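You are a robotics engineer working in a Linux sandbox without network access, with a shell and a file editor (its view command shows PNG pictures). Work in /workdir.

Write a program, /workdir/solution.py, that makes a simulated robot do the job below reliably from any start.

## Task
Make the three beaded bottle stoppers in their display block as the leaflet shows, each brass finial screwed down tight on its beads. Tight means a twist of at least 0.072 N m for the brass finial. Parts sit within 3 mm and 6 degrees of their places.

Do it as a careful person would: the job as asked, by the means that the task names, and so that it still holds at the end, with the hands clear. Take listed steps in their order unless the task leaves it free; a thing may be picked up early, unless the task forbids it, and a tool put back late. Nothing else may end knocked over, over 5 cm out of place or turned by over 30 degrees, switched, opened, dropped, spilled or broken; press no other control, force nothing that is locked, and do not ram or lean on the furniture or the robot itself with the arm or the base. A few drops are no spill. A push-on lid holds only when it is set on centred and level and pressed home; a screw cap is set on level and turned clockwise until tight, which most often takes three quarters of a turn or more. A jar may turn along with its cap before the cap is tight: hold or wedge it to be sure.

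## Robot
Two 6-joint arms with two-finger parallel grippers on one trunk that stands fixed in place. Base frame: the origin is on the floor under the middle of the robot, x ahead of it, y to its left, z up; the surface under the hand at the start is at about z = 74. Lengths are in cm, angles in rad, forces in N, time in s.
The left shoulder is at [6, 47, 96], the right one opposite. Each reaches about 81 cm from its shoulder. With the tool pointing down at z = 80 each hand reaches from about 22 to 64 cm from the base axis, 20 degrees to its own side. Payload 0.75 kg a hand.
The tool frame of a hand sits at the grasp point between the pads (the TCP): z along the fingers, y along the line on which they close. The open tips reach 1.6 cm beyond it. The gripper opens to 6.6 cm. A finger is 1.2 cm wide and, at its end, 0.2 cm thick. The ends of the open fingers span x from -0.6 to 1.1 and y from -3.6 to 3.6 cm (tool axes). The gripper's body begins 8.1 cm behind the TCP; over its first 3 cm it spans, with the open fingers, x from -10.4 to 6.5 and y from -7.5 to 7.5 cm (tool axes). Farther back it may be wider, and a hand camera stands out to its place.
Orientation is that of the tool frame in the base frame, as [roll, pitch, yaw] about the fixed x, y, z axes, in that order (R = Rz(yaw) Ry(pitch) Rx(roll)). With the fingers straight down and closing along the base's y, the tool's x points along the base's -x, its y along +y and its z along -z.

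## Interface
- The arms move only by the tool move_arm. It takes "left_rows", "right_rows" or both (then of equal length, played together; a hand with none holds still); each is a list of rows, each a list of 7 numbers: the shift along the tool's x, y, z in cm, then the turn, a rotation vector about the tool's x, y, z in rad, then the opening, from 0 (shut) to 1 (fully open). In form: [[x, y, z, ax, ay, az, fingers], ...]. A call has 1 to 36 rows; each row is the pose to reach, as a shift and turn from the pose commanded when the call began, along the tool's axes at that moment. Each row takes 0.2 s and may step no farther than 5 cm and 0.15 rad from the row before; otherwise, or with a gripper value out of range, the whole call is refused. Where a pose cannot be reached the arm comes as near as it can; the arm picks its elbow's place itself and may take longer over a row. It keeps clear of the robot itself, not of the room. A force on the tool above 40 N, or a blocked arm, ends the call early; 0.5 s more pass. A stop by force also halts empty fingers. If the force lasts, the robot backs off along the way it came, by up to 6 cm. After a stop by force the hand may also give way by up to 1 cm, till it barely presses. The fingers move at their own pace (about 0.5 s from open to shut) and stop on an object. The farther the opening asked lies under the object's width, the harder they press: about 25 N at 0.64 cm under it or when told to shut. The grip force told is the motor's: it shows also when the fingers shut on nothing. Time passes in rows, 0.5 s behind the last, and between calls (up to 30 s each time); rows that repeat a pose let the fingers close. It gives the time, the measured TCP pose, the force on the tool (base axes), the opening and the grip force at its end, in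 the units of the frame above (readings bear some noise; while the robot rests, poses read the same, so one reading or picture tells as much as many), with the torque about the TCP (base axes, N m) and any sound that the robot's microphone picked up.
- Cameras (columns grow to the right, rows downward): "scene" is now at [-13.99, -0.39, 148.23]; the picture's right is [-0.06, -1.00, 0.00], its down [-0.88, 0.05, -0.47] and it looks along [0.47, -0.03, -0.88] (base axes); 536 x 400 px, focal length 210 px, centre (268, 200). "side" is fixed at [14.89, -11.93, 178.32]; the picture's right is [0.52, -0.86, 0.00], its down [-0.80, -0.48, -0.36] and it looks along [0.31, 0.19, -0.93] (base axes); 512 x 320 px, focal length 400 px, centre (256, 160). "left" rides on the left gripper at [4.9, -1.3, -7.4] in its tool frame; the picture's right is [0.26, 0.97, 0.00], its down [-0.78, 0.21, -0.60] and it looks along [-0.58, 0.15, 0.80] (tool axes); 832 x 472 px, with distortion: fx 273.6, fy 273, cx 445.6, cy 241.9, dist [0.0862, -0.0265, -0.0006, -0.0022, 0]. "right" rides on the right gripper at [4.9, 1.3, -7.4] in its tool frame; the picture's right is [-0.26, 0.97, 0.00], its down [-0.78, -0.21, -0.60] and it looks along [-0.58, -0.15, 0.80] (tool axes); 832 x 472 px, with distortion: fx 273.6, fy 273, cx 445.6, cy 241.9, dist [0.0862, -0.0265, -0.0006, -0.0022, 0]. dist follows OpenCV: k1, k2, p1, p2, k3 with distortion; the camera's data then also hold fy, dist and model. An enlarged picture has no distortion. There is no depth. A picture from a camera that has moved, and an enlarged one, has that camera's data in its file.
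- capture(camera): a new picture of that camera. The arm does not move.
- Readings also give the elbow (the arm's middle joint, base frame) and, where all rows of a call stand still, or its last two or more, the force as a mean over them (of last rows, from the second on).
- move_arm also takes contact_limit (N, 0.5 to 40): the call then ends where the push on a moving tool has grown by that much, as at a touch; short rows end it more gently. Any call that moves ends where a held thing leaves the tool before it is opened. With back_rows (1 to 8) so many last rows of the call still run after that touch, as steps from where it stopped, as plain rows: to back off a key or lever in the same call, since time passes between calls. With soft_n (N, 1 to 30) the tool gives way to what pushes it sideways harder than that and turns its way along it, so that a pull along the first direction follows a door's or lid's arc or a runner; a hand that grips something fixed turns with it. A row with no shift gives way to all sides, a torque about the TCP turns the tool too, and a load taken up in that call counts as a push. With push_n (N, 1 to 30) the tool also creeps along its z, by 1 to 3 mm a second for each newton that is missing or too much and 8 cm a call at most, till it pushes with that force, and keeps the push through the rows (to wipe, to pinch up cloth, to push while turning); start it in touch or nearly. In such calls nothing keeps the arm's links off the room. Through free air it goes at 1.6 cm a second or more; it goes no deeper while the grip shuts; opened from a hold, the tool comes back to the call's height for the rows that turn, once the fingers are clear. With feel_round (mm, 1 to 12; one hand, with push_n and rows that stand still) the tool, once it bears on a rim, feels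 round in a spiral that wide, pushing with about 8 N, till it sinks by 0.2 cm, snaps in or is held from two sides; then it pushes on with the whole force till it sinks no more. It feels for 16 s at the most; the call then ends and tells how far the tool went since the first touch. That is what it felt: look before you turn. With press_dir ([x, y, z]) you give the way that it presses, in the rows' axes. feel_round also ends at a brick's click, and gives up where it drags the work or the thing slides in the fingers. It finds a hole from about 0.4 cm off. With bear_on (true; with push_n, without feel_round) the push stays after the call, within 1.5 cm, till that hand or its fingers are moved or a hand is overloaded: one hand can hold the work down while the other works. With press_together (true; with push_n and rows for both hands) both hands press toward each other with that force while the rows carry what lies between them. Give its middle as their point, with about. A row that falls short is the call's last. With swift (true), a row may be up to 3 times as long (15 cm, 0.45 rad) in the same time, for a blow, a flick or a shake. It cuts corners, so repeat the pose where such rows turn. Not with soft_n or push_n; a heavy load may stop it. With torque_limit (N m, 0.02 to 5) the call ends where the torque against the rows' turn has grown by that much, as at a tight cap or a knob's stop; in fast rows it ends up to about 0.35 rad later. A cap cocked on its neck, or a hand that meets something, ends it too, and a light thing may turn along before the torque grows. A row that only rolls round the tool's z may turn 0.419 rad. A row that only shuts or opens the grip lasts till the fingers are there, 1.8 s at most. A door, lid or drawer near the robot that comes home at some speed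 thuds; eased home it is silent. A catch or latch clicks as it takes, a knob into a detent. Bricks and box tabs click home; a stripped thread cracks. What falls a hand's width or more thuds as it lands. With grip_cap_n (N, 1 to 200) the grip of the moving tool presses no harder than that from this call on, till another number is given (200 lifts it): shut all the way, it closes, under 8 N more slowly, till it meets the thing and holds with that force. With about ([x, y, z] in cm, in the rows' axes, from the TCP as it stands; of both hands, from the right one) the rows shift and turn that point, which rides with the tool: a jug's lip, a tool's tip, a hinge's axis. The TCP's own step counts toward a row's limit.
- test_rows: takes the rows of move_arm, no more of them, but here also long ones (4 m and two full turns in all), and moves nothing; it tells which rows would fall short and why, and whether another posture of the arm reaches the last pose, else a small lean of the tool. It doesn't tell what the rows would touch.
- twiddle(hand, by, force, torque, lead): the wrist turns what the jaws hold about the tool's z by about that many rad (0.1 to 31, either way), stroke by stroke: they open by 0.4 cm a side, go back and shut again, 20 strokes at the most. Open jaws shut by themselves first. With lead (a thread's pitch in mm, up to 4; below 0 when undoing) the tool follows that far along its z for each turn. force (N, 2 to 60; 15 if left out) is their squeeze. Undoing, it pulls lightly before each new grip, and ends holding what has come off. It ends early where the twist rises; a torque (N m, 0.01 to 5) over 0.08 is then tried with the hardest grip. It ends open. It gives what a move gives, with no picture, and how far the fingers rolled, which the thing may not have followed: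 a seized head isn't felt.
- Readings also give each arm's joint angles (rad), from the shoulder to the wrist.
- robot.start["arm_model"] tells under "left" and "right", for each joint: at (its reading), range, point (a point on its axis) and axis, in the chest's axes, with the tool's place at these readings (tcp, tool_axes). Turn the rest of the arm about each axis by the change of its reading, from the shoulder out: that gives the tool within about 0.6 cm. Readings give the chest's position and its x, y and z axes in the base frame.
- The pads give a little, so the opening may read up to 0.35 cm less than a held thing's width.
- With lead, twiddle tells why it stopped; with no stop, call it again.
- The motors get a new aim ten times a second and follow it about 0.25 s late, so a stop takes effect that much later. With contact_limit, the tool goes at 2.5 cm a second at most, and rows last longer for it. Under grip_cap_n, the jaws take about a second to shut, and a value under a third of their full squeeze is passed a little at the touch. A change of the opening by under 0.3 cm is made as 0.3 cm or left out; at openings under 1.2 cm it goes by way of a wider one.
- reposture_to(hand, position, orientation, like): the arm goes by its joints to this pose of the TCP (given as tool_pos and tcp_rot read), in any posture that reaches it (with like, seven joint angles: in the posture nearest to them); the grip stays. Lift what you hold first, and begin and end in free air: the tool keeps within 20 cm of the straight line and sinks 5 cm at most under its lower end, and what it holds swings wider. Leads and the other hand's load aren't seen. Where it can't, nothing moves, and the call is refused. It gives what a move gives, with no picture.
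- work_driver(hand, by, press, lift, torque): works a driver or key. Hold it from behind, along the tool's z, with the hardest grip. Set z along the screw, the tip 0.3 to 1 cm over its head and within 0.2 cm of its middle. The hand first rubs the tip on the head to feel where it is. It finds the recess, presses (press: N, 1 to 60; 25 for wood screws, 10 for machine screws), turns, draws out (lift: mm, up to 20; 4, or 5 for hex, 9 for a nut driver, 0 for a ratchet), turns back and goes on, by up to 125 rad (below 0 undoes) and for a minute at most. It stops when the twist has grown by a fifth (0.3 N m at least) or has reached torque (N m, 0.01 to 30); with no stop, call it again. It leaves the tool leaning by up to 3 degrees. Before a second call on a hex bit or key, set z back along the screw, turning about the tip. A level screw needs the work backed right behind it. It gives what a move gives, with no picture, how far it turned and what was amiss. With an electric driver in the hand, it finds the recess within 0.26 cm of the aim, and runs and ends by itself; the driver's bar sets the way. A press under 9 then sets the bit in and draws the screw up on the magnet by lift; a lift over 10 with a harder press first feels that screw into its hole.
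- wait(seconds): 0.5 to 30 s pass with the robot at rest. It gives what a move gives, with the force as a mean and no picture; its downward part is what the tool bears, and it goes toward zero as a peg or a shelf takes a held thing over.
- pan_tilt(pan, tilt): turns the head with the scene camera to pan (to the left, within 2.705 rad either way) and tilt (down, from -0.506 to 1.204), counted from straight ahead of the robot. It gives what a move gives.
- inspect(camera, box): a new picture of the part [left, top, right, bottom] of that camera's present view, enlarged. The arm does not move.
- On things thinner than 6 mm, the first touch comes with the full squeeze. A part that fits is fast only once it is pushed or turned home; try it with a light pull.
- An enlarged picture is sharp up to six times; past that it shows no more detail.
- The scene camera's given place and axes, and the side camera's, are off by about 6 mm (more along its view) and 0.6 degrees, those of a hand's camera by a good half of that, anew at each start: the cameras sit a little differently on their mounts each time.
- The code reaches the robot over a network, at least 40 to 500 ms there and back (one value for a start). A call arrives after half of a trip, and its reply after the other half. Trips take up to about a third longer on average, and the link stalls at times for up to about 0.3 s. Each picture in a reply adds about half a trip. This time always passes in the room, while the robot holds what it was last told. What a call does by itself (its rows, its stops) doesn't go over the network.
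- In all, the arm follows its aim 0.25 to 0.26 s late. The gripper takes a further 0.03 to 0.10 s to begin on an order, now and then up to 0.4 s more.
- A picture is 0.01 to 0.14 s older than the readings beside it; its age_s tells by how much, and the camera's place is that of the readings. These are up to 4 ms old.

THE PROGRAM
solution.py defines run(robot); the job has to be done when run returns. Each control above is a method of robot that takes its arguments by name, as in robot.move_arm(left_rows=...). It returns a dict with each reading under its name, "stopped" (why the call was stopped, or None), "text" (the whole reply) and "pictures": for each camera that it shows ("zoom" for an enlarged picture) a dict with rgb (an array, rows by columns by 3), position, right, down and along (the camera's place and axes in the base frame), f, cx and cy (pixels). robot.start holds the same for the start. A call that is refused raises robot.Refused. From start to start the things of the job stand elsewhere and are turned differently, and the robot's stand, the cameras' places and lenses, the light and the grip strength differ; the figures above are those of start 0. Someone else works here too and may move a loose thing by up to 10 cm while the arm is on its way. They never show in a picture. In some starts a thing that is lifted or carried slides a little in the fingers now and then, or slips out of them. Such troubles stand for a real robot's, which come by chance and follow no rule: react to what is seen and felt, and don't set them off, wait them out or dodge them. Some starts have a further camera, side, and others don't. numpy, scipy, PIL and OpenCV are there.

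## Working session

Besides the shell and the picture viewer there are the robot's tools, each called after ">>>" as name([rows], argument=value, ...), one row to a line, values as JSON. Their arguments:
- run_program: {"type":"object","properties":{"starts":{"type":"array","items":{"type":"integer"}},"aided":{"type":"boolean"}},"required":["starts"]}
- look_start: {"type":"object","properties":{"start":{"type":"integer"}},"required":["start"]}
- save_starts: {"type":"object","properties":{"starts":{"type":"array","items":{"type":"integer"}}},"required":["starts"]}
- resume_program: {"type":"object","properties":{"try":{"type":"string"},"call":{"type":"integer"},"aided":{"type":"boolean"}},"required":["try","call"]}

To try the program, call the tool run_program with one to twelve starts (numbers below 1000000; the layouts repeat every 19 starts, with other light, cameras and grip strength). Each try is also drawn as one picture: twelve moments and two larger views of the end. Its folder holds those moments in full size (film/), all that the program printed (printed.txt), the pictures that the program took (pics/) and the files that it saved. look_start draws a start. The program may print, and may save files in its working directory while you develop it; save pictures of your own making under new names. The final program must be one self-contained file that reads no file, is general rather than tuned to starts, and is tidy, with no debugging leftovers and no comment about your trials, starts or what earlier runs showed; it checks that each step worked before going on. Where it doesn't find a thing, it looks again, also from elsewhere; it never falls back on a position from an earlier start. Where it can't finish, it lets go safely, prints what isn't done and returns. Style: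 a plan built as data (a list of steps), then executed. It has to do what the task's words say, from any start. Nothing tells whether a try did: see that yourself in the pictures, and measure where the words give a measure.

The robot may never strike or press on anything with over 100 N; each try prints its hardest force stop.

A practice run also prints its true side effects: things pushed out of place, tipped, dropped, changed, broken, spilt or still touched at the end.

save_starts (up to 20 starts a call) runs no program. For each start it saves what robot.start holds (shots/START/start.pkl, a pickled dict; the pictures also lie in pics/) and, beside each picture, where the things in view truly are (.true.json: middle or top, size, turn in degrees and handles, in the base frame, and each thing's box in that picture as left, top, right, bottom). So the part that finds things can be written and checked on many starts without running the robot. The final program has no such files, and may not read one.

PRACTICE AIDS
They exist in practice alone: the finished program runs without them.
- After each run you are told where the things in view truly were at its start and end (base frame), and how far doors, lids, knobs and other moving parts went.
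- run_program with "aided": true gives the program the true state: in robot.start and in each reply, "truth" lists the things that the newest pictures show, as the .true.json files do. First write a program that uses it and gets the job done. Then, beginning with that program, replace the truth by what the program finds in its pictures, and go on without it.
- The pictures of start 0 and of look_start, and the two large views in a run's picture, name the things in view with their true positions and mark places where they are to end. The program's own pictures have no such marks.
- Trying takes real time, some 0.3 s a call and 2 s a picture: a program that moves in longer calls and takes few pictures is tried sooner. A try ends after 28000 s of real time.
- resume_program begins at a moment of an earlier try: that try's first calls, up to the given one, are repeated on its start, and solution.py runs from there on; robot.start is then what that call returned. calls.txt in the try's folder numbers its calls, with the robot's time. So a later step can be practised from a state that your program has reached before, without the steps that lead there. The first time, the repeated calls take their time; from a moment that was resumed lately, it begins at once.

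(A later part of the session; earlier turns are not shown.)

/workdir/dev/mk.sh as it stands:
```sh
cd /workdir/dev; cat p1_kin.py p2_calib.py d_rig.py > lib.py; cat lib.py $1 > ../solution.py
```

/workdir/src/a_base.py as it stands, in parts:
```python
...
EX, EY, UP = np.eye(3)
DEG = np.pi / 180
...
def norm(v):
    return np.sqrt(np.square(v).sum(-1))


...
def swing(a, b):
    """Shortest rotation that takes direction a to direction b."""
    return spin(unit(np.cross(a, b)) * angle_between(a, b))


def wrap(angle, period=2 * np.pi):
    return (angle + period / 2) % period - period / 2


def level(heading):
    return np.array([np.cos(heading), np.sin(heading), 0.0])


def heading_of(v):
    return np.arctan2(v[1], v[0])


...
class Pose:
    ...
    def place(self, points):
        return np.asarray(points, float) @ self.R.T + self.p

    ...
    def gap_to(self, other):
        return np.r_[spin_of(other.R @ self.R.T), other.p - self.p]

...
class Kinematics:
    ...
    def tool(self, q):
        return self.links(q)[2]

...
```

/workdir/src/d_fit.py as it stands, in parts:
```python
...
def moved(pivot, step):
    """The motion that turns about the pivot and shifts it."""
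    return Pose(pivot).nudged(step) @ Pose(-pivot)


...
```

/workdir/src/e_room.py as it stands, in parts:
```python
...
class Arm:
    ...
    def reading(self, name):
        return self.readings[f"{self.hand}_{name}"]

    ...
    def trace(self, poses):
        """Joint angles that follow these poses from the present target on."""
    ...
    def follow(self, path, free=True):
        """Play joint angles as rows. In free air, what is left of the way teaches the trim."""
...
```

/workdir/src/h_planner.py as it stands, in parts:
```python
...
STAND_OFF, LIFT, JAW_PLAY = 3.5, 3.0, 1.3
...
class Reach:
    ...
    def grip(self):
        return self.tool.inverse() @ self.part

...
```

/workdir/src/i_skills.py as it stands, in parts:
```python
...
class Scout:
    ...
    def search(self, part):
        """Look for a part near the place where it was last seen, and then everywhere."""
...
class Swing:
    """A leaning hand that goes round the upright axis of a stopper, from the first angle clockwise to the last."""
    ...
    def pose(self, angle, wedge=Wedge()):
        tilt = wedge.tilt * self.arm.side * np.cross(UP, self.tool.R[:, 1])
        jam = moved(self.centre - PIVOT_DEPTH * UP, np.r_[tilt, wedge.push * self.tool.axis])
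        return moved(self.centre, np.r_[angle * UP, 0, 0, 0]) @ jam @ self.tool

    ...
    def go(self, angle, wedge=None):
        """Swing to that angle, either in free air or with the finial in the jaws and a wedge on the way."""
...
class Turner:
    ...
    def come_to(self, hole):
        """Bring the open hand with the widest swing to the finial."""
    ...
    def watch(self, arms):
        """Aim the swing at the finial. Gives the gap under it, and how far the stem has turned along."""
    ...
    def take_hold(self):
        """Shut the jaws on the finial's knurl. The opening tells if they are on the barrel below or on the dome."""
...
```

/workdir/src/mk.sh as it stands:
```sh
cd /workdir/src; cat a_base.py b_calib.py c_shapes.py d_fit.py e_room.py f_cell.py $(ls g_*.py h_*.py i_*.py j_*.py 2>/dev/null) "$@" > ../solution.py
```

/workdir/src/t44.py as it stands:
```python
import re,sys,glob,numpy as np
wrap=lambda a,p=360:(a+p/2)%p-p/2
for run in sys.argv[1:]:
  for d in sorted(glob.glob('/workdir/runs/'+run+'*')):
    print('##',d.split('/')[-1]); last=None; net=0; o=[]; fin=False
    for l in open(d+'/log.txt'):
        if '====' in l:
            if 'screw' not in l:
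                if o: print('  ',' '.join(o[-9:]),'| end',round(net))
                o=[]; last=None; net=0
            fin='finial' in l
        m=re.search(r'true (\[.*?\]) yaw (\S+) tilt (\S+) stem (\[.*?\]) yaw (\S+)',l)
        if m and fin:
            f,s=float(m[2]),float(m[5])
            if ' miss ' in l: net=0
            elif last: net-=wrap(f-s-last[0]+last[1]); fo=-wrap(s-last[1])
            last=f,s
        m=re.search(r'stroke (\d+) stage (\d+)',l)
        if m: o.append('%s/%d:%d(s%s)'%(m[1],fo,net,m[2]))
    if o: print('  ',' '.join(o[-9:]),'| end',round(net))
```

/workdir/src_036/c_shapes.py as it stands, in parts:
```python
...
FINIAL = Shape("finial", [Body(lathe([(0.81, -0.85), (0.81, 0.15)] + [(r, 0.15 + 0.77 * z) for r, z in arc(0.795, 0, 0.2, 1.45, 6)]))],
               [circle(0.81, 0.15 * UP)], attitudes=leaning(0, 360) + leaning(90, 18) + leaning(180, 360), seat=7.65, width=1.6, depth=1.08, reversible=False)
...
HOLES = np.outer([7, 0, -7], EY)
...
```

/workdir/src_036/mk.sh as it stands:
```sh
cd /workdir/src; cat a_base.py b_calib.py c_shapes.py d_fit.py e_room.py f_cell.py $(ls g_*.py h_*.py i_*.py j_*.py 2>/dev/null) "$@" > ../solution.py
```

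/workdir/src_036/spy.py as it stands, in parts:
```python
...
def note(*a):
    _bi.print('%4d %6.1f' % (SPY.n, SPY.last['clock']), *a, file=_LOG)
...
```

```bash
cd /workdir/runs; grep " M " 024_start42/log.txt | cut -c12-150 | awk 'NR%3==0' | head -7; echo; grep " M " 028_start42/log.txt | cut -c12-170| head -8; echo;  for r in 030_start42 031_start42; do echo $r; grep " M " $r/log.txt | awk '$4=="a"{if(s)print s; s=""} {for(i=1;i<=NF;i++){if($i=="net")n=$(i+1); if($i=="stem")t=$(i+1); if($i=="open")o=$(i+1)}; s=s sprintf("%d/%d/%s/%s ",n,t,$5,o)} END{print s}' | cut -c1-220 | head -22; done
```

```text
 M end 0.3 net 14.0 stem 44.0 tilt 1 [52.0, -3.8, 87.1] open 1.48 33.0 F [-4.0, -4.4, 2.7] Tz 0.05
 M   mid 0.5 net 19.0 stem 130.0 tilt 2 [52.1, -3.7, 87.1] open 1.43 33.2 F [4.4, 3.8, 0.4] Tz 0.0
 M end 0.5 net 20.0 stem 216.0 tilt 1 [52.0, -3.9, 87.1] open 1.48 32.6 F [-2.3, -4.7, 0.4] Tz 0.05
 M   mid 0.7 net 35.0 stem 292.0 tilt 3 [52.3, -3.6, 87.1] open 1.43 32.9 F [4.4, 1.0, -0.6] Tz -0.06
 M end 0.7 net 36.0 stem 374.0 tilt 2 [52.2, -3.7, 87.1] open 1.48 33.1 F [-1.9, -5.0, -0.8] Tz 0.05
 M   mid 0.7 net 41.0 stem 459.0 tilt 2 [52.2, -3.7, 87.1] open 1.43 33.0 F [5.4, 3.2, -0.7] Tz -0.03
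 M end 0.9 net 44.0 stem 536.0 tilt 2 [52.2, -3.7, 87.1] open 1.43 33.3 F [-1.9, -5.5, 0.7] Tz 0.07

 M start net 0 stem 0 tilt 0 [51.9, -4.1, 87.1] [[52.0, -4.0, 77.3]] open 2.89 0.0 F [-4.3, -3.2, 0.6] Tz 0.0
 M end (array([0. , 0.6, 0. ]), None) -22 net 13.0 stem 29.0 tilt 2 [52.0, -3.6, 87.1] [[52.0, -4.0, 77.3]] open 1.48 32.6 F [-3.6, -4.3, 2.0] Tz 0.06
 M end (array([-0. , -0.6, -0. ]), None) -22 net 15.0 stem 69.0 tilt 2 [51.9, -4.2, 87.1] [[52.0, -4.0, 77.3]] open 1.46 32.9 F [-3.2, -3.3, -0.5] Tz 0.01
 M end (array([0., 0., 1.]), None) -22 net 53.0 stem 73.0 tilt 4 [52.4, -3.6, 87.1] [[52.0, -4.0, 77.3]] open 1.43 33.2 F [-2.7, -4.4, 5.3] Tz 0.04
 M end (array([0. , 0. , 1.3]), None) -22 net 55.0 stem 73.0 tilt 4 [52.5, -3.6, 87.1] [[52.0, -4.0, 77.3]] open 1.46 33.3 F [-3.7, -4.1, 6.7] Tz 0.06
 M end (array([0. , 0. , 1.3]), None) -22 net 98.0 stem 71.0 tilt 5 [52.5, -3.4, 87.1] [[52.0, -4.0, 77.3]] open 1.43 32.5 F [-7.8, -7.4, 8.0] Tz 0.05
 M end (array([0. , 0. , 1.6]), None) -22 net 101.0 stem 98.0 tilt 4 [52.7, -3.3, 87.1] [[52.2, -3.8, 77.3]] open 1.48 33.1 F [-6.1, -5.4, 8.0] Tz 0.15
 M end (array([0. , 0. , 1.6]), None) -22 net 101.0 stem 115.0 tilt 3 [52.8, -3.2, 87.1] [[52.4, -3.5, 77.3]] open 1.43 32.5 F [-3.2, -3.2, 7.4] Tz 0.08

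030_start42
0/0/net/2.89 -66/-5/4/1.43 -132/-9/4/1.48 
-134/-9/net/1.46 -131/-9/-0.182/1.46 -126/-9/-0.224/1.46 -120/-10/-0.118/1.46 -113/-11/-0.12/1.46 -109/-11/-0.088/1.46 -106/-10/-0.163/1.46 -100/-11/-0.103/1.46 -93/-12/-0.053/1.46 -87/-13/-0.079/1.46 
-88/-13/net/1.46 -82/-14/-0.136/1.46 -75/-16/-0.089/1.46 -69/-17/-0.133/1.46 -64/-17/-0.054/1.46 -58/-18/-0.061/1.46 -53/-18/-0.033/1.46 -48/-18/-0.018/1.46 -42/-19/-0.011/1.46 -36/-19/0.027/1.46 
-37/-20/net/1.46 -34/-19/-0.201/1.46 -29/-19/-0.177/1.46 -24/-19/-0.195/1.46 -19/-19/-0.145/1.46 -12/-20/-0.095/1.46 -7/-20/-0.097/1.46 -3/-19/-0.089/1.46 2/-19/-0.085/1.46 7/-19/-0.072/1.46 
7/-19/net/1.43 10/-18/-0.174/1.46 15/-18/-0.167/1.46 21/-19/-0.176/1.46 25/-18/-0.105/1.46 30/-18/-0.076/1.46 34/-17/-0.05/1.46 39/-17/-0.099/1.46 41/-14/-0.073/1.46 41/-9/-0.141/1.46 
40/-7/net/1.46 44/-7/-0.204/1.46 48/-6/-0.173/1.46 53/-6/-0.206/1.46 59/-6/-0.157/1.46 64/-6/-0.147/1.46 69/-6/-0.13/1.46 74/-6/-0.11/1.46 79/-5/-0.046/1.46 84/-5/-0.037/1.46 
81/-3/net/1.46 82/0/-0.2/1.46 85/2/-0.269/1.46 88/4/-0.205/1.46 92/6/-0.097/1.46 98/5/-0.056/1.46 102/5/-0.126/1.46 107/5/-0.111/1.46 113/5/-0.068/1.46 118/5/-0.089/1.46 
118/5/net/1.46 118/7/-0.262/1.46 118/11/-0.215/1.46 118/16/-0.169/1.46 119/21/-0.155/1.46 118/27/-0.128/1.46 118/30/-0.173/1.46 118/34/-0.124/1.48 119/39/-0.113/1.48 118/45/-0.081/1.46 
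119/47/net/1.46 119/50/-0.256/1.46 119/54/-0.239/1.46 118/60/-0.194/1.46 118/66/-0.118/1.46 119/71/-0.08/1.46 118/75/-0.219/1.46 119/79/-0.215/1.48 119/85/-0.059/1.48 118/91/-0.027/1.46 
118/93/net/1.43 119/97/-0.154/1.46 119/102/-0.171/1.46 119/107/-0.153/1.46 119/112/-0.155/1.46 118/117/-0.058/1.46 119/122/-0.071/1.46 119/127/-0.108/1.46 119/132/-0.069/1.46 118/138/-0.002/1.46 
118/138/net/1.43 121/139/-0.244/1.46 125/140/-0.231/1.46 130/140/-0.203/1.46 135/140/-0.165/1.46 140/140/-0.16/1.46 145/140/-0.162/1.46 150/140/-0.184/1.46 155/140/-0.079/1.46 161/140/-0.108/1.46 
160/141/net/1.43 163/142/-0.224/1.43 168/142/-0.178/1.46 175/141/-0.16/1.46 179/141/-0.144/1.46 185/141/-0.15/1.46 190/141/-0.13/1.46 195/141/-0.106/1.46 200/141/-0.059/1.46 204/142/-0.094/1.43 
205/141/net/1.43 207/142/-0.237/1.43 213/142/-0.178/1.46 218/142/-0.238/1.46 223/142/-0.189/1.46 229/142/-0.118/1.46 233/143/-0.174/1.46 237/143/-0.139/1.46 242/143/-0.141/1.46 248/143/-0.054/1.46 
248/144/net/1.46 247/147/-0.256/1.46 247/151/-0.218/1.46 248/157/-0.172/1.46 248/162/-0.127/1.46 247/168/-0.123/1.46 248/172/-0.196/1.46 247/177/-0.114/1.46 248/182/-0.098/1.46 248/188/-0.07/1.46 
248/189/net/1.43 251/189/-0.223/1.43 256/189/-0.235/1.46 261/189/-0.157/1.46 266/190/-0.092/1.46 269/191/-0.109/1.46 273/192/-0.129/1.46 279/192/-0.113/1.46 283/193/-0.143/1.46 283/198/-0.014/1.46 
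031_start42
0/0/net/2.89 
0/0/net/2.89 0/0/0.064/2.89 0/0/-0.015/2.89 0/0/0.039/2.89 0/0/0.034/2.89 0/0/0.027/2.89 0/0/0.005/2.89 0/0/-0.021/2.89 0/0/0.003/2.89 0/0/0.002/2.89 
0/0/net/2.89 0/0/-0.024/2.89 0/0/-0.005/2.89 0/0/0.016/2.89 0/0/-0.019/2.89 0/0/-0.018/2.89 0/0/-0.079/2.89 0/0/-0.025/2.89 0/0/-0.027/2.89 0/0/-0.03/2.89 
-3/0/net/1.48 -9/1/-0.096/1.48 -15/1/-0.094/1.46 -21/2/-0.055/1.46 -27/2/-0.018/1.46 -31/2/0.011/1.46 -37/2/0.008/1.46 -43/3/0.044/1.46 -48/3/0.016/1.46 -52/3/0.128/1.46 
-57/3/net/1.43 -62/3/-0.068/1.43 -67/3/-0.066/1.43 -73/3/-0.003/1.43 -78/3/-0.002/1.43 -83/3/-0.035/1.43 -88/3/0.001/1.43 -93/3/0.038/1.43 -98/3/0.014/1.43 -104/4/0.129/1.43 
-105/3/net/1.43 -111/4/-0.105/1.43 -115/4/-0.016/1.43 -121/4/-0.059/1.43 -125/4/-0.017/1.43 -130/4/-0.072/1.43 -135/4/0.014/1.43 -140/4/0.027/1.43 -145/4/0.017/1.43 -150/4/0.102/1.43 
-149/3/net/1.43 -145/3/0.066/1.43 -141/3/-0.054/1.43 -135/3/-0.001/1.43 -130/3/0.035/1.43 -127/4/-0.03/1.43 -122/4/-0.001/1.43 -117/4/-0.068/1.43 -112/4/-0.092/1.43 -107/4/-0.128/1.43 
-105/3/net/1.43 -101/4/0.091/1.43 -96/4/0.005/1.43 -91/4/0.017/1.43 -86/4/0.002/1.43 -81/4/0.011/1.43 -76/4/0.028/1.43 -72/4/0.035/1.43 -67/4/-0.059/1.43 -62/4/-0.067/1.43 
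-60/4/net/1.43 -56/4/0.12/1.43 -51/4/0.004/1.43 -46/4/-0.006/1.43 -41/4/0.03/1.43 -36/4/0.046/1.43 -31/4/-0.042/1.43 -27/4/-0.089/1.43 -22/4/-0.072/1.43 -17/4/-0.075/1.43 
-15/3/net/1.43 -11/4/0.03/1.43 -6/4/0.063/1.43 -1/4/0.064/1.43 4/4/0.029/1.43 8/4/0.02/1.43 13/4/-0.057/1.43 17/5/-0.022/1.43 22/5/-0.096/1.43 27/5/-0.03/1.43 
27/6/net/1.43 32/5/0.034/1.43 37/5/-0.019/1.43 42/5/-0.001/1.43 45/6/-0.012/1.43 48/6/-0.065/1.43 53/6/-0.063/1.43 58/6/-0.062/1.43 63/6/-0.059/1.43 63/10/-0.19/1.43 
64/11/net/1.43 64/12/-0.07/1.46 63/17/-0.015/1.46 64/19/-0.035/1.46 65/20/-0.037/1.48 65/24/-0.023/1.48 65/29/-0.036/1.48 64/34/-0.07/1.48 64/39/-0.17/1.48 65/44/-0.012/1.48 
65/47/net/1.46 64/50/-0.011/1.48 65/52/-0.078/1.48 65/53/-0.053/1.48 66/53/-0.045/1.48 69/53/-0.031/1.48 73/53/-0.044/1.48 78/53/-0.097/1.48 83/53/-0.123/1.48 87/53/-0.136/1.51 
86/51/net/1.48 86/51/0.061/1.46 87/51/0.093/1.43 87/51/-0.02/1.43 92/51/0.031/1.43 98/50/-0.073/1.43 102/50/-0.052/1.43 106/51/-0.112/1.43 111/51/-0.092/1.43 116/51/-0.143/1.43 
116/51/net/1.43 120/51/0.041/1.43 122/53/-0.011/1.43 122/54/-0.048/1.43 123/55/0.016/1.46 129/55/0.015/1.46 134/55/0.015/1.46 138/56/-0.105/1.46 143/56/-0.068/1.46 148/56/-0.092/1.46 
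147/61/net/1.43 147/63/-0.037/1.46 147/68/-0.057/1.46 148/72/-0.043/1.46 147/73/-0.057/1.48 147/74/-0.088/1.48 147/77/0.03/1.48 147/82/-0.034/1.48 150/84/-0.071/1.48 151/88/-0.032/1.48 
152/91/net/1.48 152/94/0.006/1.48 152/96/-0.104/1.48 152/96/0.01/1.48 151/96/0.057/1.48 151/96/-0.012/1.48 152/96/0.05/1.46 155/97/-0.048/1.43 159/97/-0.075/1.46 164/97/-0.031/1.43 
164/95/net/1.43 165/95/-0.01/1.43 164/98/-0.096/1.43 164/99/-0.107/1.46 164/100/-0.026/1.48 165/101/-0.07/1.48 165/105/-0.04/1.48 164/111/-0.077/1.48 166/114/0.06/1.48 166/119/0.0/1.48 
166/120/net/1.48 166/121/0.032/1.48 166/121/-0.041/1.48 167/120/-0.011/1.48 167/120/0.022/1.46 168/120/0.011/1.46 171/121/0.004/1.43 175/121/0.011/1.43 179/121/-0.025/1.43 183/122/-0.024/1.43 
183/120/net/1.43 184/121/0.016/1.43 183/126/-0.064/1.43 184/128/0.001/1.43 183/130/-0.069/1.46 183/135/-0.095/1.46 183/140/0.005/1.46 183/145/-0.017/1.46 184/149/-0.072/1.46 185/153/-0.053/1.46 
```

```bash
cd /workdir/src; python3 t45.py 038_start58 6 12 18 | cut -c1-150; python3 t45.py 038_start64 6 | cut -c1-150; python3 t44.py 038 | cut -c1-200
```

```text
 ('r', 7, -15)] left [ 0.39 -0.31 -0.87]
105 s1 hold 1.49 F30 -> 1.49 F30 turn fin/bar/rnd/cube/stem [103.  -2.  -2.  -2.  -2.]
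105 s1 hold 1.49 F30 -> 1.49 F30 turn fin/bar/rnd/cube/stem [106.   2.   1.   2.   1.]
105 s1 hold 1.43 F30 -> 1.43 F30 turn fin/bar/rnd/cube/stem [106.  -1.  -0.  -1.  -0.]
105 s1 hold 1.49 F31 -> 1.43 F30 turn fin/bar/rnd/cube/stem [94.  1.  1.  1.  1.]
105 s2 hold 1.49 F30 -> 1.46 F30 turn fin/bar/rnd/cube/stem [81. 53. 53. 54. 53.]
45 s3 hold 1.49 F30 -> 1.46 F30 turn fin/bar/rnd/cube/stem [17. 18. 18. 17. 17.]
45 s4 hold 1.43 F30 -> 1.49 F30 turn fin/bar/rnd/cube/stem [23. 20. 20. 21. 21.]
45 s4 hold 1.49 F30 -> 1.49 F30 turn fin/bar/rnd/cube/stem [-0. -0. -0. -1. -0.]
45 s4 hold 1.49 F30 -> 1.49 F30 turn fin/bar/rnd/cube/stem [2. 2. 2. 2. 2.]
45 s4 hold 1.49 F30 -> 1.49 F30 turn fin/bar/rnd/cube/stem [ 2. -0. -0.  1. -0.]
('l', 68, -15)] left [ 0.42 -0.26 -0.87]
105 s1 hold 1.46 F30 -> 1.46 F30 turn fin/bar/rnd/cube/stem [102.  -2.  -2.  -2.  -2.]
105 s1 hold 1.49 F30 -> 1.49 F30 turn fin/bar/rnd/cube/stem [105.   3.   3.   2.   3.]
105 s1 hold 1.46 F30 -> 1.46 F30 turn fin/bar/rnd/cube/stem [107.   1.   1.   1.  -0.]
105 s1 hold 1.46 F30 -> 1.43 F30 turn fin/bar/rnd/cube/stem [98.  2.  2.  2.  2.]
105 s2 hold 1.49 F30 -> 1.46 F30 turn fin/bar/rnd/cube/stem [85. 74. 74. 74. 74.]
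45 s3 hold 1.49 F29 -> 1.43 F30 turn fin/bar/rnd/cube/stem [18. 18. 18. 18. 18.]
45 s4 hold 1.43 F30 -> 1.49 F30 turn fin/bar/rnd/cube/stem [22. 20. 20. 20. 20.]
45 s4 hold 1.49 F30 -> 1.49 F30 turn fin/bar/rnd/cube/stem [2. 2. 2. 2. 2.]
45 s4 hold 1.49 F30 -> 1.49 F30 turn fin/bar/rnd/cube/stem [3. 2. 1. 2. 2.]
45 s5 hold 1.49 F30 -> 1.46 F30 turn fin/bar/rnd/cube/stem [17. 16. 17. 17. 17.]
 ('r', 0, -22)] left [ 0.37 -0.34 -0.87]
98 s1 hold 1.46 F30 -> 1.43 F30 turn fin/bar/rnd/cube/stem [95. -1. -1. -1. -1.]
98 s1 hold 1.46 F30 -> 1.46 F30 turn fin/bar/rnd/cube/stem [94. -1. -1. -1. -2.]
98 s2 hold 1.49 F30 -> 1.43 F30 turn fin/bar/rnd/cube/stem [83. 26. 26. 26. 26.]
45 s3 hold 1.49 F30 -> 1.49 F31 turn fin/bar/rnd/cube/stem [42. 24. 24. 24. 24.]
45 s4 hold 1.49 F30 -> 1.43 F30 turn fin/bar/rnd/cube/stem [23. 22. 22. 22. 22.]
45 s5 hold 1.43 F30 -> 1.49 F30 turn fin/bar/rnd/cube/stem [22. 22. 22. 22. 22.]
45 s6 hold 1.49 F30 -> 1.43 F29 turn fin/bar/rnd/cube/stem [22. 22. 22. 22. 22.]
45 s7 hold 1.43 F30 -> 1.49 F30 turn fin/bar/rnd/cube/stem [24. 23. 23. 23. 23.]
45 s8 hold 1.49 F30 -> 1.43 F30 turn fin/bar/rnd/cube/stem [21. 21. 21. 21. 21.]
45 s9 hold 1.43 F30 -> 1.49 F30 turn fin/bar/rnd/cube/stem [25. 25. 25. 25. 25.]
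 ('r', 7, -22)] left [ 0.46 -0.45 -0.77]
90 s1 hold 1.44 F33 -> 1.44 F33 turn fin/bar/rnd/cube/stem [90. -1. -1. -1. -1.]
90 s1 hold 1.44 F33 -> 1.44 F33 turn fin/bar/rnd/cube/stem [90.  1.  1. -0.  1.]
90 s1 hold 1.44 F33 -> 1.44 F33 turn fin/bar/rnd/cube/stem [90.  2.  2.  2.  2.]
90 s2 hold 1.44 F34 -> 1.44 F33 turn fin/bar/rnd/cube/stem [87. 72. 72. 72. 72.]
45 s3 hold 1.49 F33 -> 1.44 F33 turn fin/bar/rnd/cube/stem [22. 21. 20. 21. 21.]
45 s3 hold 1.44 F33 -> 1.44 F33 turn fin/bar/rnd/cube/stem [45. -4. -3. -4. -4.]
45 s4 hold 1.44 F32 -> 1.49 F34 turn fin/bar/rnd/cube/stem [22. 22. 22. 22. 22.]
45 s5 hold 1.49 F33 -> 1.44 F33 turn fin/bar/rnd/cube/stem [24. 24. 23. 24. 24.]
45 s6 hold 1.44 F33 -> 1.49 F33 turn fin/bar/rnd/cube/stem [19. 19. 20. 19. 19.]
45 s6 hold 1.49 F33 -> 1.50 F34 turn fin/bar/rnd/cube/stem [4. 4. 4. 4. 4.]
## 038_start57
   90/24:2053(s2) 45/-2:2101(s2) 45/0:2147(s2) 45/4:2165(s2) 45/23:2179(s3) 45/20:2181(s4) 45/-4:2217(s4) 45/2:2256(s4) 45/11:2288(s4) | end 2288
   105/-1:1940(s1) 105/-4:2048(s1) 105/-3:2143(s1) 105/58:2172(s2) 45/24:2175(s3) 45/-3:2211(s3) 45/3:2252(s3) 45/21:2253(s4) 45/0:2279(s4) | end 2279
   105/0:2059(s1) 105/4:2164(s1) 105/86:2172(s2) 45/3:2219(s2) 45/46:2219(s3) 45/0:2268(s3) 45/45:2267(s4) 45/0:2314(s4) 45/1:2359(s4) | end 2359
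## 038_start58
   105/1:1955(s1) 105/0:2061(s1) 105/1:2154(s1) 105/53:2182(s2) 45/17:2182(s3) 45/21:2184(s4) 45/0:2184(s4) 45/2:2184(s4) 45/0:2186(s4) | end 2186
   105/3:1966(s1) 105/0:2073(s1) 105/2:2169(s1) 105/74:2180(s2) 45/18:2180(s3) 45/20:2182(s4) 45/2:2182(s4) 45/2:2183(s4) 45/17:2183(s5) | end 2184
   98/-2:2110(s1) 98/26:2167(s2) 45/24:2185(s3) 45/22:2186(s4) 45/22:2186(s5) 45/22:2186(s6) 45/23:2187(s7) 45/21:2187(s8) 45/25:2187(s9) | end 2187
## 038_start60
   45/1:2057(s2) 45/-2:2104(s2) 45/1:2148(s2) 45/6:2174(s2) 45/20:2179(s3) 45/0:2209(s3) 45/20:2210(s4) 45/-3:2249(s4) 45/2:2283(s4) | end 2283
   105/1:1888(s1) 105/-4:1993(s1) 105/-3:2097(s1) 105/15:2167(s2) 45/25:2174(s3) 45/17:2186(s4) 45/8:2189(s4) 45/2:2203(s4) 45/14:2216(s5) | end 2216
   105/0:2042(s1) 105/4:2147(s1) 105/77:2171(s2) 45/38:2172(s3) 45/21:2173(s4) 45/23:2177(s5) 45/16:2178(s6) 45/30:2179(s7) 45/-2:2233(s7) | end 2233
## 038_start63
   45/0:2020(s1) 45/1:2064(s1) 45/1:2107(s1) 45/3:2149(s1) 45/29:2164(s2) 45/39:2169(s3) 45/-1:2215(s3) 45/-1:2261(s3) 45/2:2304(s3) | end 2305
   45/-1:2146(s1) 45/39:2152(s2) 45/9:2176(s2) 45/36:2177(s3) 45/15:2178(s4) 45/7:2216(s4) 45/24:2225(s5) 45/20:2225(s6) 45/1:2226(s6) | end 2225
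   98/1:2025(s1) 98/1:2119(s1) 98/35:2161(s2) 45/21:2168(s3) 45/18:2177(s4) 45/16:2177(s5) 45/18:2188(s6) 45/6:2232(s6) 45/1:2276(s6) | end 2275
## 038_start64
   90/1:2076(s1) 90/2:2164(s1) 90/72:2179(s2) 45/21:2180(s3) 45/-4:2229(s3) 45/22:2229(s4) 45/24:2229(s5) 45/19:2229(s6) 45/4:2229(s6) | end 2229
   105/7:2084(s1) 105/14:2162(s2) 45/27:2177(s3) 45/22:2176(s4) 45/24:2180(s5) 45/18:2181(s6) 45/26:2181(s7) 45/19:2182(s8) 45/26:2183(s9) | end 2183
   105/90:2164(s2) 45/35:2176(s3) 45/37:2182(s4) 45/40:2182(s5) 45/20:2182(s6) 45/42:2184(s7) 45/10:2203(s7) 45/19:2235(s8) 45/20:2235(s9) | end 2234
## 038_start65
   90/1:2099(s1) 90/20:2169(s2) 45/-1:2213(s2) 45/27:2212(s3) 45/26:2213(s4) 45/19:2213(s5) 45/-3:2258(s5) 45/32:2258(s6) 45/0:2306(s6) | end 2306
   105/1:2093(s1) 105/25:2170(s2) 45/45:2171(s3) 45/27:2180(s4) 45/14:2191(s5) 45/28:2191(s6) 45/20:2191(s7) 45/24:2192(s8) 45/19:2199(s9) | end 2200
   105/6:2169(s1) 105/96:2170(s2) 45/34:2183(s3) 45/47:2184(s4) 45/46:2186(s5) 45/28:2188(s6) 45/-3:2244(s6) 45/4:2287(s6) 45/2:2331(s6) | end 2330
## 038_start66
   105/0:2025(s1) 105/1:2132(s1) 105/66:2170(s2) 45/45:2171(s3) 45/15:2171(s4) 45/37:2177(s5) 45/-1:2224(s5) 45/42:2224(s6) 45/1:2270(s6) | end 2270
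   105/0:2021(s1) 105/2:2128(s1) 105/50:2175(s2) 45/20:2175(s3) 45/0:2204(s3) 45/20:2204(s4) 45/24:2205(s5) 45/18:2212(s6) 45/0:2213(s6) | end 2212
   105/66:2160(s2) 45/35:2172(s3) 45/40:2174(s4) 45/16:2174(s5) 45/29:2178(s6) 45/10:2179(s6) 45/26:2195(s7) 45/34:2196(s8) 45/14:2196(s9) | end 2196
## 038_start72
   45/-1:2095(s1) 45/3:2137(s1) 45/18:2164(s2) 45/23:2181(s3) 45/41:2183(s4) 45/-1:2231(s4) 45/25:2231(s5) 45/-2:2257(s5) 45/0:2301(s5) | end 2301
   105/-1:2100(s1) 105/37:2164(s2) 45/35:2173(s3) 45/35:2182(s4) 45/38:2184(s5) 45/-3:2236(s5) 45/40:2236(s6) 45/29:2236(s7) 45/-4:2268(s7) | end 2268
## 038_start74
   45/-1:2113(s2) 45/-1:2159(s2) 45/3:2201(s2) 45/3:2242(s2) 45/0:2287(s2) 45/-1:2332(s2) 45/5:2372(s2) 45/4:2413(s2) 45/34:2423(s3) | end 2424
   105/50:2185(s2) 45/39:2186(s3) 45/30:2186(s4) 45/19:2191(s5) 45/22:2192(s6) 45/18:2200(s7) 45/3:2230(s7) 45/22:2231(s8) 45/-1:2257(s8) | end 2257
```

```bash
cd /workdir/runs; for r in 038_start58 038_start64 038_start66; do grep -E "STEP (7|13|19) " $r/log.txt | cut -c1-80; done; head -3 038_start58/calls.txt | cut -c1-200; grep -n "swings" 038_start58/log.txt | cut -c1-400 | head -2; cat /workdir/src/x3.py | cut -c1-200
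```

```text
 358  710.9 ==== STEP 7 put on the steel stem (left stopper) cpu 140
 637 1290.1 ==== STEP 13 put on the steel stem (right stopper) cpu 218
 956 1915.7 ==== STEP 19 stand clear cpu 279
 506  836.9 ==== STEP 7 put on the steel stem (left stopper) cpu 160
 800 1347.0 ==== STEP 13 put on the steel stem (right stopper) cpu 217
1096 1860.5 ==== STEP 19 stand clear cpu 268
 392  654.7 ==== STEP 7 put on the steel stem (left stopper) cpu 129
 804 1330.1 ==== STEP 13 put on the steel stem (right stopper) cpu 228
1099 1826.8 ==== STEP 19 stand clear cpu 279
1 0.9 s reposture_to
2 1.9 s reposture_to
3 6.7 s move_arm
129: 201  374.5 swings [('l', 75, -68), ('l', 75, -37), ('l', 60, -75), ('l', 7, -68), ('l', 37, -37), ('l', 52, -15), ('l', 22, -45), ('l', 52, -15), ('r', 7, -15)] left [ 0.39 -0.31 -0.87]
468: 478  944.5 swings [('l', 75, -75), ('l', 75, -60), ('l', 75, -75), ('l', 22, -60), ('l', 75, -7), ('l', 22, -60), ('l', 68, -15)] left [ 0.42 -0.26 -0.87]
RESUME = '/workdir/runs/023_start42/ck/07.pkl'
class Meter:
    def __init__(s, job, hole): s.job, s.hole, s.rel, s.tot, s.sy, s.stot = job, hole, None, 0, None, 0
    def __call__(s, *tag):
        p = s.job.cell.block.place(HOLES[s.hole]); T = SPY.last['truth']; arm = s.job.turner.swing.arm
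        f, st = (min([t for t in T if n in t['name']], key=lambda t: norm(np.array(t['centre']) - p)) for n in ('finial', 'stem'))
        rel = f['yaw'] - st['yaw']
        if s.rel is not None: s.tot -= wrap(rel - s.rel, 360); s.stot -= wrap(st['yaw'] - s.sy, 360)
        s.rel, s.sy = rel, st['yaw']
        note('M', *tag, 'net', s.tot, 'stem', s.stot, 'tilt', st['tilt'], f['centre'], 'open', arm.opening, arm.reading('finger_force'), 'F', arm.reading('force'), 'Tz', arm.reading('wrist_torque')[2]
def wstroke(t, m, angle, wedge, tag):
    sw = t.swing; sw.go(angle / 2); t.take_hold(); sw.go(sw.angle, wedge, free=False)
    sw.go(0.0, wedge, free=False); m('  mid', tag)
    sw.go(-angle / 2, wedge, free=False); m('end', tag)
    sw.go(sw.angle, free=False); sw.arm.grip(FINIAL.width + JAW_PLAY)
def EXPERIMENT(job):
    t = job.turner; t.come_to(1); m = Meter(job, 1); m('start')
    for w in (.3, .3, .5, .5, .5, .7, .7, .7, .7, .9, .9, .9, 1.1, 1.1, 1.1, 1.3, 1.3, 1.3):
        wstroke(t, m, 60 * DEG, w * EY, w)
    t.watch(1, [t.swing.arm, job.cell.other(t.swing.arm)])
```

```bash
cd /workdir/src; cat > x8_lib.py <<'EOF'
class Meter:
    def __init__(s, job, hole, tot=0): s.job, s.hole, s.rel, s.tot, s.sy, s.stot = job, hole, None, tot, None, 0
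    def __call__(s):
        p = s.job.cell.block.place(HOLES[s.hole]); T = SPY.last['truth']; arm = s.job.turner.swing.arm
        f, st = (min([t for t in T if n in t['name']], key=lambda t: norm(np.array(t['centre']) - p)) for n in ('finial', 'stem'))
        s.block = [t['centre'] for t in T if 'block' in t['name']]
        rel = f['yaw'] - st['yaw']
        if s.rel is not None: s.tot -= wrap(rel - s.rel, 360); s.stot -= wrap(st['yaw'] - s.sy, 360)
        s.rel, s.sy, s.f, s.st = rel, st['yaw'], f, st
        return '%d/%d/%.2f/t%d,%d' % (s.tot, s.stot, arm.opening, st['tilt'], f['tilt'])
class W:
    """tilt along jaws' line (deg), nod along heading (deg), pivot depth, push along fingers, down, side shift, ahead shift"""
    def __init__(s, tilt=0, push=0, down=0, nod=0, side=0, ahead=0, depth=9):
        s.tilt, s.push, s.down, s.nod, s.side, s.ahead, s.depth = tilt, push, down, nod, side, ahead, depth
    def __str__(s): return ','.join('%s=%g' % kv for kv in vars(s).items() if kv[1] and kv != ('depth', 9))
def _pose(self, angle, wedge=None):
    w = wedge if isinstance(wedge, W) else W() if wedge is None else W(wedge.tilt / DEG, wedge.push)
    y = self.tool.R[:, 1] * self.arm.side; h = level(heading_of(self.tool.axis))
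    tilt = w.tilt * DEG * np.cross(UP, y) + w.nod * DEG * np.cross(UP, h)
    jam = moved(self.centre - w.depth * UP, np.r_[tilt, w.push * self.tool.axis - w.down * UP + w.side * y + w.ahead * h])
    return moved(self.centre, np.r_[angle * UP, 0, 0, 0]) @ jam @ self.tool
Swing.pose = _pose
def fine(t, m, wedge, way=1, span=45, step=7.5, mid=None, look=True):
    sw, arm = t.swing, t.swing.arm; mid = (sw.first + sw.last) / 2 if mid is None else mid * DEG
    sw.go(mid + way * span / 2 * DEG)
    if look: t.watch([arm])
    t.take_hold(); out = [m()]; n0, s0 = m.tot, m.stot
    def to(a, w): sw.angle = a; arm.follow(arm.trace([sw.pose(a, w)] * 2), False)
    to(sw.angle, wedge); out.append(m()); tq = []
    for a in np.arange(step, span + 1, step):
        to(mid + way * (span / 2 - a) * DEG, wedge); out.append(m()); tq.append('%.2f' % arm.reading('wrist_torque')[2])
    lag = arm.pose.gap_to(sw.pose(sw.angle, wedge)); F = arm.reading('force')
    to(sw.angle, None); arm.grip(FINIAL.width + JAW_PLAY); out.append(m())
    note('M', way, wedge, '| gain %d stem %d |' % (m.tot - n0, m.stot - s0), ' '.join(out), '| T', ' '.join(tq), 'F', F, 'lag', lag * np.repeat([57.3, 1], 3), m.block)
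    return m.tot - n0, m.stot - s0
EOF
cat > x8.py <<'EOF'
RESUME = '/workdir/runs/038_start58/ck/07.pkl'
def EXPERIMENT(job):
    t = job.turner; t.come_to(1); m = Meter(job, 1, 2186); m()
    for w in [W(7.5, .6), W(7.5, .6), W(-7.5, .6), W(-7.5, .6), W(0, 1.0), W(0, 1.0), W(4, down=.5), W(4, down=.5), W(7.5), W(7.5), W(-7.5), W(-7.5),
              W(nod=6), W(nod=6), W(nod=-6), W(nod=-6), W(7.5, down=-.3), W(7.5, down=-.3), W(side=.8, down=.4), W(side=.8, down=.4), W(5, .3), W(5, .3)]:
        fine(t, m, w, 1 if m.tot < 2290 else -1)
EOF
sh mk.sh spy.py x8_lib.py x8.py; cd ..; python3 -c "import solution"
```

```text
(no output)
```

>>> resume_program(try="038_start58", call=358, aided=true)

```text
start 58: the program ran to its end; ended at 1111 s after 283 calls; force stops 0; side effects: none; picture: runs/039_start58/film.png
truly, at the start (base frame, cm): stopper stem middle [52.1, -8.0, 76.5], turned -90.0 degrees; teal cube bead middle [55.6, 47.0, 76.1], turned 34.0 degrees; white round bead middle [43.2, 46.3, 76.1], turned -75.0 degrees; pink barrel bead middle [35.1, 13.1, 76.1], turned -33.0 degrees; stopper stem middle [52.1, -14.2, 76.5], turned -90.0 degrees; purple cube bead middle [51.5, 27.2, 76.1], turned -86.0 degrees; yellow round bead middle [59.0, 10.7, 76.1], turned -2.0 degrees; teal barrel bead middle [48.5, 46.5, 76.1], turned -120.0 degrees; stopper stem middle [52.1, -20.4, 76.5], turned -90.0 degrees; pink cube bead middle [60.4, 30.2, 76.1], turned 26.0 degrees; blue round bead middle [28.6, 53.3, 75.1], turned 125.0 degrees; white barrel bead middle [50.4, 33.8, 76.1], turned 13.0 degrees; brass finial middle [54.1, -25.9, 76.1], turned 45.0 degrees; brass finial middle [41.4, 6.2, 76.1], turned 14.0 degrees; brass finial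 middle [29.6, 12.0, 76.1], turned 93.0 degrees; beige project board middle [45.5, 11.0, 75.1], turned -90.0 degrees
truly, at the end (base frame, cm): stopper stem middle [52.1, -8.0, 76.5], turned -90.0 degrees; teal cube bead middle [55.7, 47.0, 76.1], turned 34.0 degrees; white round bead middle [43.3, 46.3, 76.1], turned -76.0 degrees; pink barrel bead middle [35.2, 13.1, 76.1], turned -33.0 degrees; stopper stem middle [52.1, -14.2, 76.5], turned -90.0 degrees; purple cube bead middle [52.0, 11.0, 81.7], turned 61.0 degrees; yellow round bead middle [52.0, 11.0, 83.5], turned 149.0 degrees; teal barrel bead middle [52.1, 11.0, 85.3], turned 119.0 degrees; stopper stem middle [52.0, 10.9, 81.5], turned 155.0 degrees; pink cube bead middle [60.5, 30.2, 76.1], turned 25.0 degrees; blue round bead middle [28.6, 53.3, 75.1], turned 125.0 degrees; white barrel bead middle [50.5, 33.8, 76.1], turned 13.0 degrees; brass finial middle [54.1, -25.9, 76.1], turned 45.0 degrees; brass finial middle [52.0, 10.9, 87.0], turned 102.0 degrees; brass finial middle [29.7, 12.0, 76.1], turned 93.0 degrees; display block middle [52.0, 10.9, 77.3], turned -91.0 degrees
```

```bash
cd /workdir/runs; grep " M " 039_start58/log.txt | cut -c14- | sed 's/ lag.*//' | cut -c1-330
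```

```text
 1 tilt=7.5,push=0.6 | gain 43 stem -2 | 2186/0/1.43/t1,1 2186/0/1.46/t4,4 2194/-1/1.46/t4,4 2201/-1/1.46/t4,4 2208/-1/1.46/t4,4 2215/-1/1.46/t4,4 2222/-1/1.46/t5,5 2229/-1/1.46/t5,5 2229/-2/2.94/t0,0 | T 0.00 0.04 -0.01 0.08 0.06 0.09 F [-6.3, 2.9, 2.0]
 1 tilt=7.5,push=0.6 | gain 0 stem 23 | 2229/-2/1.43/t0,0 2229/-1/1.46/t4,4 2229/1/1.46/t4,4 2229/7/1.46/t4,4 2229/15/1.46/t4,4 2229/19/1.49/t4,5 2229/21/1.52/t4,4 2229/22/1.52/t4,4 2229/21/2.91/t0,0 | T 0.01 0.01 -0.03 0.09 0.07 0.09 F [-5.2, 2.7, 2.5]
 1 tilt=-7.5,push=0.6 | gain 49 stem 0 | 2229/21/1.49/t1,1 2229/20/1.52/t4,4 2236/19/1.52/t5,5 2243/19/1.52/t5,5 2252/18/1.55/t4,4 2261/18/1.55/t4,4 2270/17/1.52/t4,4 2277/17/1.52/t4,4 2278/21/2.88/t0,0 | T 0.14 0.11 0.12 0.05 0.04 0.04 F [1.7, 0.9, 4.2]
 1 tilt=-7.5,push=0.6 | gain 23 stem 25 | 2278/21/1.49/t1,1 2278/21/1.52/t4,4 2283/22/1.52/t4,4 2290/22/1.52/t4,4 2296/24/1.55/t4,4 2298/30/1.55/t3,3 2299/38/1.55/t4,4 2301/43/1.55/t4,4 2301/46/2.88/t0,0 | T 0.12 0.09 0.06 0.07 0.05 0.07 F [1.1, 0.8, 3.2]
 -1 push=1 | gain -17 stem -14 | 2301/46/1.49/t0,0 2301/46/1.49/t3,3 2301/45/1.46/t4,4 2301/44/1.43/t4,4 2300/38/1.43/t4,4 2295/35/1.43/t3,3 2290/33/1.43/t3,3 2284/32/1.43/t2,2 2284/32/2.94/t0,0 | T -0.03 -0.04 0.01 -0.02 -0.04 -0.09 F [-6.2, 3.5, 5.6]
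 1 push=1 | gain 0 stem 40 | 2283/32/1.43/t0,0 2283/33/1.43/t2,2 2283/40/1.43/t4,4 2283/46/1.43/t4,4 2283/49/1.46/t4,4 2283/55/1.46/t4,4 2283/63/1.46/t3,3 2283/71/1.46/t3,3 2283/72/2.85/t0,0 | T 0.11 0.13 0.09 0.00 0.04 0.03 F [-3.0, 1.4, 2.1]
 1 tilt=4,down=0.5 | gain 0 stem 46 | 2283/72/1.46/t1,1 2283/74/1.46/t3,3 2283/81/1.46/t3,3 2283/89/1.46/t3,3 2283/96/1.46/t2,2 2283/103/1.46/t2,2 2283/111/1.46/t2,2 2283/118/1.46/t2,2 2283/118/2.94/t0,0 | T 0.02 -0.02 0.02 0.01 0.04 0.01 F [-0.5, 0.2, -1.4]
 1 tilt=4,down=0.5 | gain 0 stem 46 | 2283/118/1.43/t0,0 2283/119/1.46/t3,3 2283/127/1.46/t3,3 2284/134/1.46/t3,3 2283/142/1.46/t3,3 2283/149/1.46/t2,2 2283/157/1.46/t3,3 2283/165/1.46/t2,2 2283/164/2.94/t0,0 | T 0.02 -0.01 0.03 0.01 0.03 0.02 F [-3.2, 0.9, -0.1]
 1 tilt=7.5 | gain 0 stem 46 | 2283/164/1.46/t0,0 2283/166/1.46/t3,3 2282/173/1.46/t3,3 2283/180/1.46/t3,3 2283/187/1.46/t3,3 2282/196/1.46/t4,4 2283/203/1.46/t4,4 2283/210/1.46/t4,4 2283/210/2.94/t0,0 | T 0.01 0.03 0.07 0.04 0.06 0.04 F [-5.5, 1.0, 0.3]
 1 tilt=7.5 | gain 0 stem 44 | 2283/210/1.43/t0,0 2283/212/1.46/t4,4 2283/219/1.46/t4,4 2283/225/1.46/t4,4 2283/233/1.46/t3,3 2282/241/1.46/t4,4 2283/246/1.46/t4,4 2283/254/1.46/t4,4 2283/254/2.94/t0,0 | T 0.05 0.05 0.00 0.05 0.04 0.02 F [-6.8, 3.2, -2.3]
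 1 tilt=-7.5 | gain 0 stem 47 | 2283/254/1.46/t0,0 2283/254/1.46/t3,3 2283/260/1.46/t4,4 2283/268/1.46/t3,3 2283/276/1.46/t3,3 2284/284/1.46/t4,4 2283/292/1.46/t4,4 2283/299/1.46/t4,4 2283/301/2.94/t0,0 | T 0.06 0.10 0.01 0.04 0.03 0.01 F [2.1, -1.2, -1.2]
 1 tilt=-7.5 | gain 0 stem 46 | 2283/301/1.43/t0,0 2283/301/1.46/t3,3 2283/307/1.46/t4,4 2283/314/1.46/t4,4 2283/322/1.46/t3,3 2282/331/1.46/t4,4 2283/338/1.46/t4,4 2283/345/1.46/t4,4 2283/347/2.94/t0,0 | T 0.10 0.12 -0.01 0.01 0.06 0.01 F [4.2, -0.5, -1.0]
 1 nod=6 | gain 0 stem 43 | 2283/347/1.43/t1,1 2283/348/1.43/t3,3 2283/354/1.43/t4,4 2283/361/1.43/t4,4 2283/367/1.43/t4,4 2283/375/1.43/t4,4 2283/382/1.43/t4,4 2283/390/1.43/t3,3 2283/390/2.94/t0,0 | T 0.08 0.05 0.00 -0.03 -0.01 0.03 F [-3.4, 3.4, -1.6]
 1 nod=6 | gain 0 stem 25 | 2283/390/1.43/t0,0 2283/391/1.43/t3,3 2283/398/1.43/t5,5 2283/400/1.46/t5,5 2283/401/1.49/t5,5 2284/402/1.49/t4,4 2283/407/1.49/t3,3 2283/415/1.49/t4,4 2283/415/2.91/t0,0 | T 0.04 0.14 0.08 0.06 0.03 0.01 F [-2.8, 3.0, -2.6]
 1 nod=-6 | gain 0 stem 25 | 2283/415/1.49/t0,0 2283/414/1.49/t3,3 2283/421/1.49/t4,4 2283/423/1.49/t4,4 2283/424/1.46/t4,4 2283/430/1.46/t4,4 2283/433/1.43/t4,4 2283/440/1.43/t4,4 2283/440/2.94/t0,0 | T 0.02 0.01 0.02 0.05 0.00 0.01 F [-1.2, 1.5, -1.3]
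 1 nod=-6 | gain 0 stem 43 | 2283/440/1.43/t0,0 2283/439/1.43/t3,3 2282/447/1.43/t4,4 2283/454/1.43/t4,4 2283/462/1.43/t4,4 2283/469/1.43/t4,4 2283/476/1.43/t4,4 2283/483/1.43/t4,4 2283/483/2.94/t0,0 | T 0.10 0.02 -0.02 0.03 0.07 0.06 F [-1.6, -0.4, -0.1]
 1 tilt=7.5,down=-0.3 | gain 0 stem 44 | 2283/483/1.43/t0,0 2283/485/1.46/t3,3 2283/491/1.46/t4,4 2283/498/1.46/t3,3 2283/505/1.46/t3,3 2282/513/1.46/t4,4 2283/520/1.46/t4,4 2283/527/1.46/t4,4 2283/527/2.94/t0,0 | T 0.01 0.01 -0.01 0.03 0.01 0.03 F [-4.0, 3.1, -4.3]
 1 tilt=7.5,down=-0.3 | gain 0 stem 44 | 2283/527/1.43/t1,1 2283/528/1.46/t3,3 2283/535/1.46/t4,4 2282/543/1.46/t3,3 2282/550/1.46/t3,3 2283/557/1.46/t4,4 2283/564/1.46/t4,4 2282/572/1.46/t4,4 2283/571/2.94/t0,0 | T 0.00 0.04 0.01 0.02 0.03 0.04 F [-6.3, 2.8, -2.0]
 1 down=0.4,side=0.8 | gain 3 stem 43 | 2283/571/1.46/t1,1 2283/572/1.43/t1,1 2282/580/1.43/t1,1 2283/587/1.43/t1,1 2283/594/1.43/t2,2 2286/599/1.43/t1,1 2286/606/1.43/t1,1 2286/614/1.43/t2,1 2286/614/2.94/t0,0 | T 0.01 -0.01 -0.02 -0.02 0.01 -0.01 F [-3.3, 0.8, -0.5]
 1 down=0.4,side=0.8 | gain 0 stem 46 | 2286/613/1.43/t0,0 2286/614/1.43/t0,0 2286/621/1.43/t1,1 2286/629/1.43/t1,1 2286/636/1.43/t1,1 2286/644/1.43/t1,1 2285/652/1.43/t1,1 2286/659/1.43/t1,1 2286/659/2.94/t0,0 | T 0.01 0.03 0.03 0.03 0.01 -0.02 F [-4.0, 0.6, -0.4]
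 1 tilt=5,push=0.3 | gain -1 stem 45 | 2286/659/1.43/t0,0 2286/660/1.43/t3,3 2286/667/1.43/t4,4 2286/674/1.43/t4,4 2286/681/1.43/t3,3 2286/689/1.43/t3,3 2286/697/1.43/t3,3 2286/704/1.43/t3,3 2285/704/2.94/t0,0 | T 0.01 -0.03 -0.03 0.03 0.06 0.02 F [-4.3, 2.1, -1.0]
 1 tilt=5,push=0.3 | gain 1 stem 45 | 2285/704/1.43/t0,0 2286/705/1.43/t3,3 2286/712/1.43/t4,4 2285/720/1.43/t4,4 2286/727/1.43/t3,3 2286/734/1.43/t3,3 2286/742/1.43/t3,3 2286/749/1.43/t3,3 2286/749/2.94/t0,0 | T 0.00 0.01 0.02 0.00 0.03 0.08 F [-5.2, 2.3, -0.4]
```

```bash
cd /workdir/src; cat > t47.py <<'EOF'
import re,sys,glob,numpy as np
wrap=lambda a,p=360:(a+p/2)%p-p/2
for run in sys.argv[1:]:
  for d in sorted(glob.glob('/workdir/runs/'+run+'*')):
    last=None; net=0; o=[]; fin=False; tag=''
    def out():
        if o: print(d[-2:],tag,' '.join(o),'| end',round(net))
    for l in open(d+'/log.txt'):
        if '====' in l:
            if 'screw' not in l:
                out(); o=[]; last=None; net=0
            fin='finial' in l
        m=re.search(r'swings.*\] (\w+) \[(.*)\]',l)
        if m: ax=np.array(m[2].split(),float); tag='%s%d'%(m[1][0].upper(),round(np.degrees(np.arccos(-ax[2]))/10)*10)
        m=re.search(r' hold (\S+)',l)
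        if m: hold=m[1]
        m=re.search(r'true (\[.*?\]) yaw (\S+) tilt (\S+) stem (\[.*?\]) yaw (\S+)',l)
        if m and fin:
            f,s=float(m[2]),float(m[5])
            if ' miss ' in l: net=0
            elif last: g=-wrap(f-s-last[0]+last[1]); net+=g; fo=-wrap(s-last[1])
            last=f,s
        m=re.search(r'stroke (\d+) stage (\d+)',l)
        if m and net>2165 and m[1]=='45' and tag[0]=='R': o.append('[%s g%d f%d x%d]'%(hold[2:],g,fo,45-g-fo))
    out()
EOF
python3 t47.py 036 037 038 | cut -c1-260
```

```text
59 R40 [45 g46 f-2 x1] [44 g42 f3 x0] [48 g26 f19 x0] [44 g43 f2 x0] [45 g41 f4 x0] [44 g36 f8 x1] [44 g32 f13 x0] | end 2429
59 R30 [48 g7 f41 x-3] [45 g4 f41 x0] [45 g49 f4 x-8] [44 g20 f23 x2] [44 g47 f0 x-2] | end 2298
61 R40 [5 g24 f22 x-1] [5 g47 f4 x-6] [47 g30 f17 x-2] [45 g47 f0 x-2] [45 g39 f3 x3] | end 2349
61 R30 [5 g1 f17 x27] [45 g31 f12 x2] [45 g44 f0 x1] [45 g0 f23 x22] | end 2259
57 R30 [48 g47 f3 x-5] [45 g0 f46 x-1] [45 g49 f0 x-4] [45 g-1 f45 x1] [45 g47 f0 x-2] [45 g45 f1 x-1] | end 2359
60 R30 [51 g1 f38 x6] [51 g1 f21 x23] [46 g4 f23 x18] [51 g1 f16 x28] [46 g1 f30 x14] [48 g54 f-2 x-7] | end 2233
63 R40 [46 g5 f39 x1] [46 g46 f-1 x0] [46 g46 f-1 x0] [46 g43 f2 x0] | end 2305
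63 R30 [51 g7 f21 x17] [49 g9 f18 x18] [46 g0 f16 x29] [49 g11 f18 x16] [46 g44 f6 x-5] [46 g44 f1 x0] | end 2275
64 R30 [48 g12 f35 x-2] [47 g6 f37 x2] [48 g0 f40 x5] [49 g0 f20 x25] [44 g2 f42 x1] [44 g19 f10 x16] [48 g32 f19 x-6] [47 g0 f20 x25] | end 2234
65 R30 [47 g13 f34 x-2] [47 g1 f47 x-3] [46 g2 f46 x-3] [44 g2 f28 x15] [49 g56 f-3 x-8] [47 g43 f4 x-2] [47 g44 f2 x-1] | end 2330
66 R30 [5 g1 f45 x-1] [5 g0 f15 x30] [45 g6 f37 x2] [45 g47 f-1 x-1] [45 g0 f42 x3] [45 g46 f1 x-2] | end 2270
66 R30 [5 g12 f35 x-2] [47 g2 f40 x3] [5 g0 f16 x29] [45 g4 f29 x12] [47 g1 f10 x34] [45 g16 f26 x3] [45 g1 f34 x10] [47 g0 f14 x31] | end 2196
72 R30 [45 g9 f35 x1] [45 g9 f35 x1] [45 g2 f38 x5] [45 g52 f-3 x-4] [45 g0 f40 x5] [45 g0 f29 x16] [51 g32 f-4 x17] | end 2268
```

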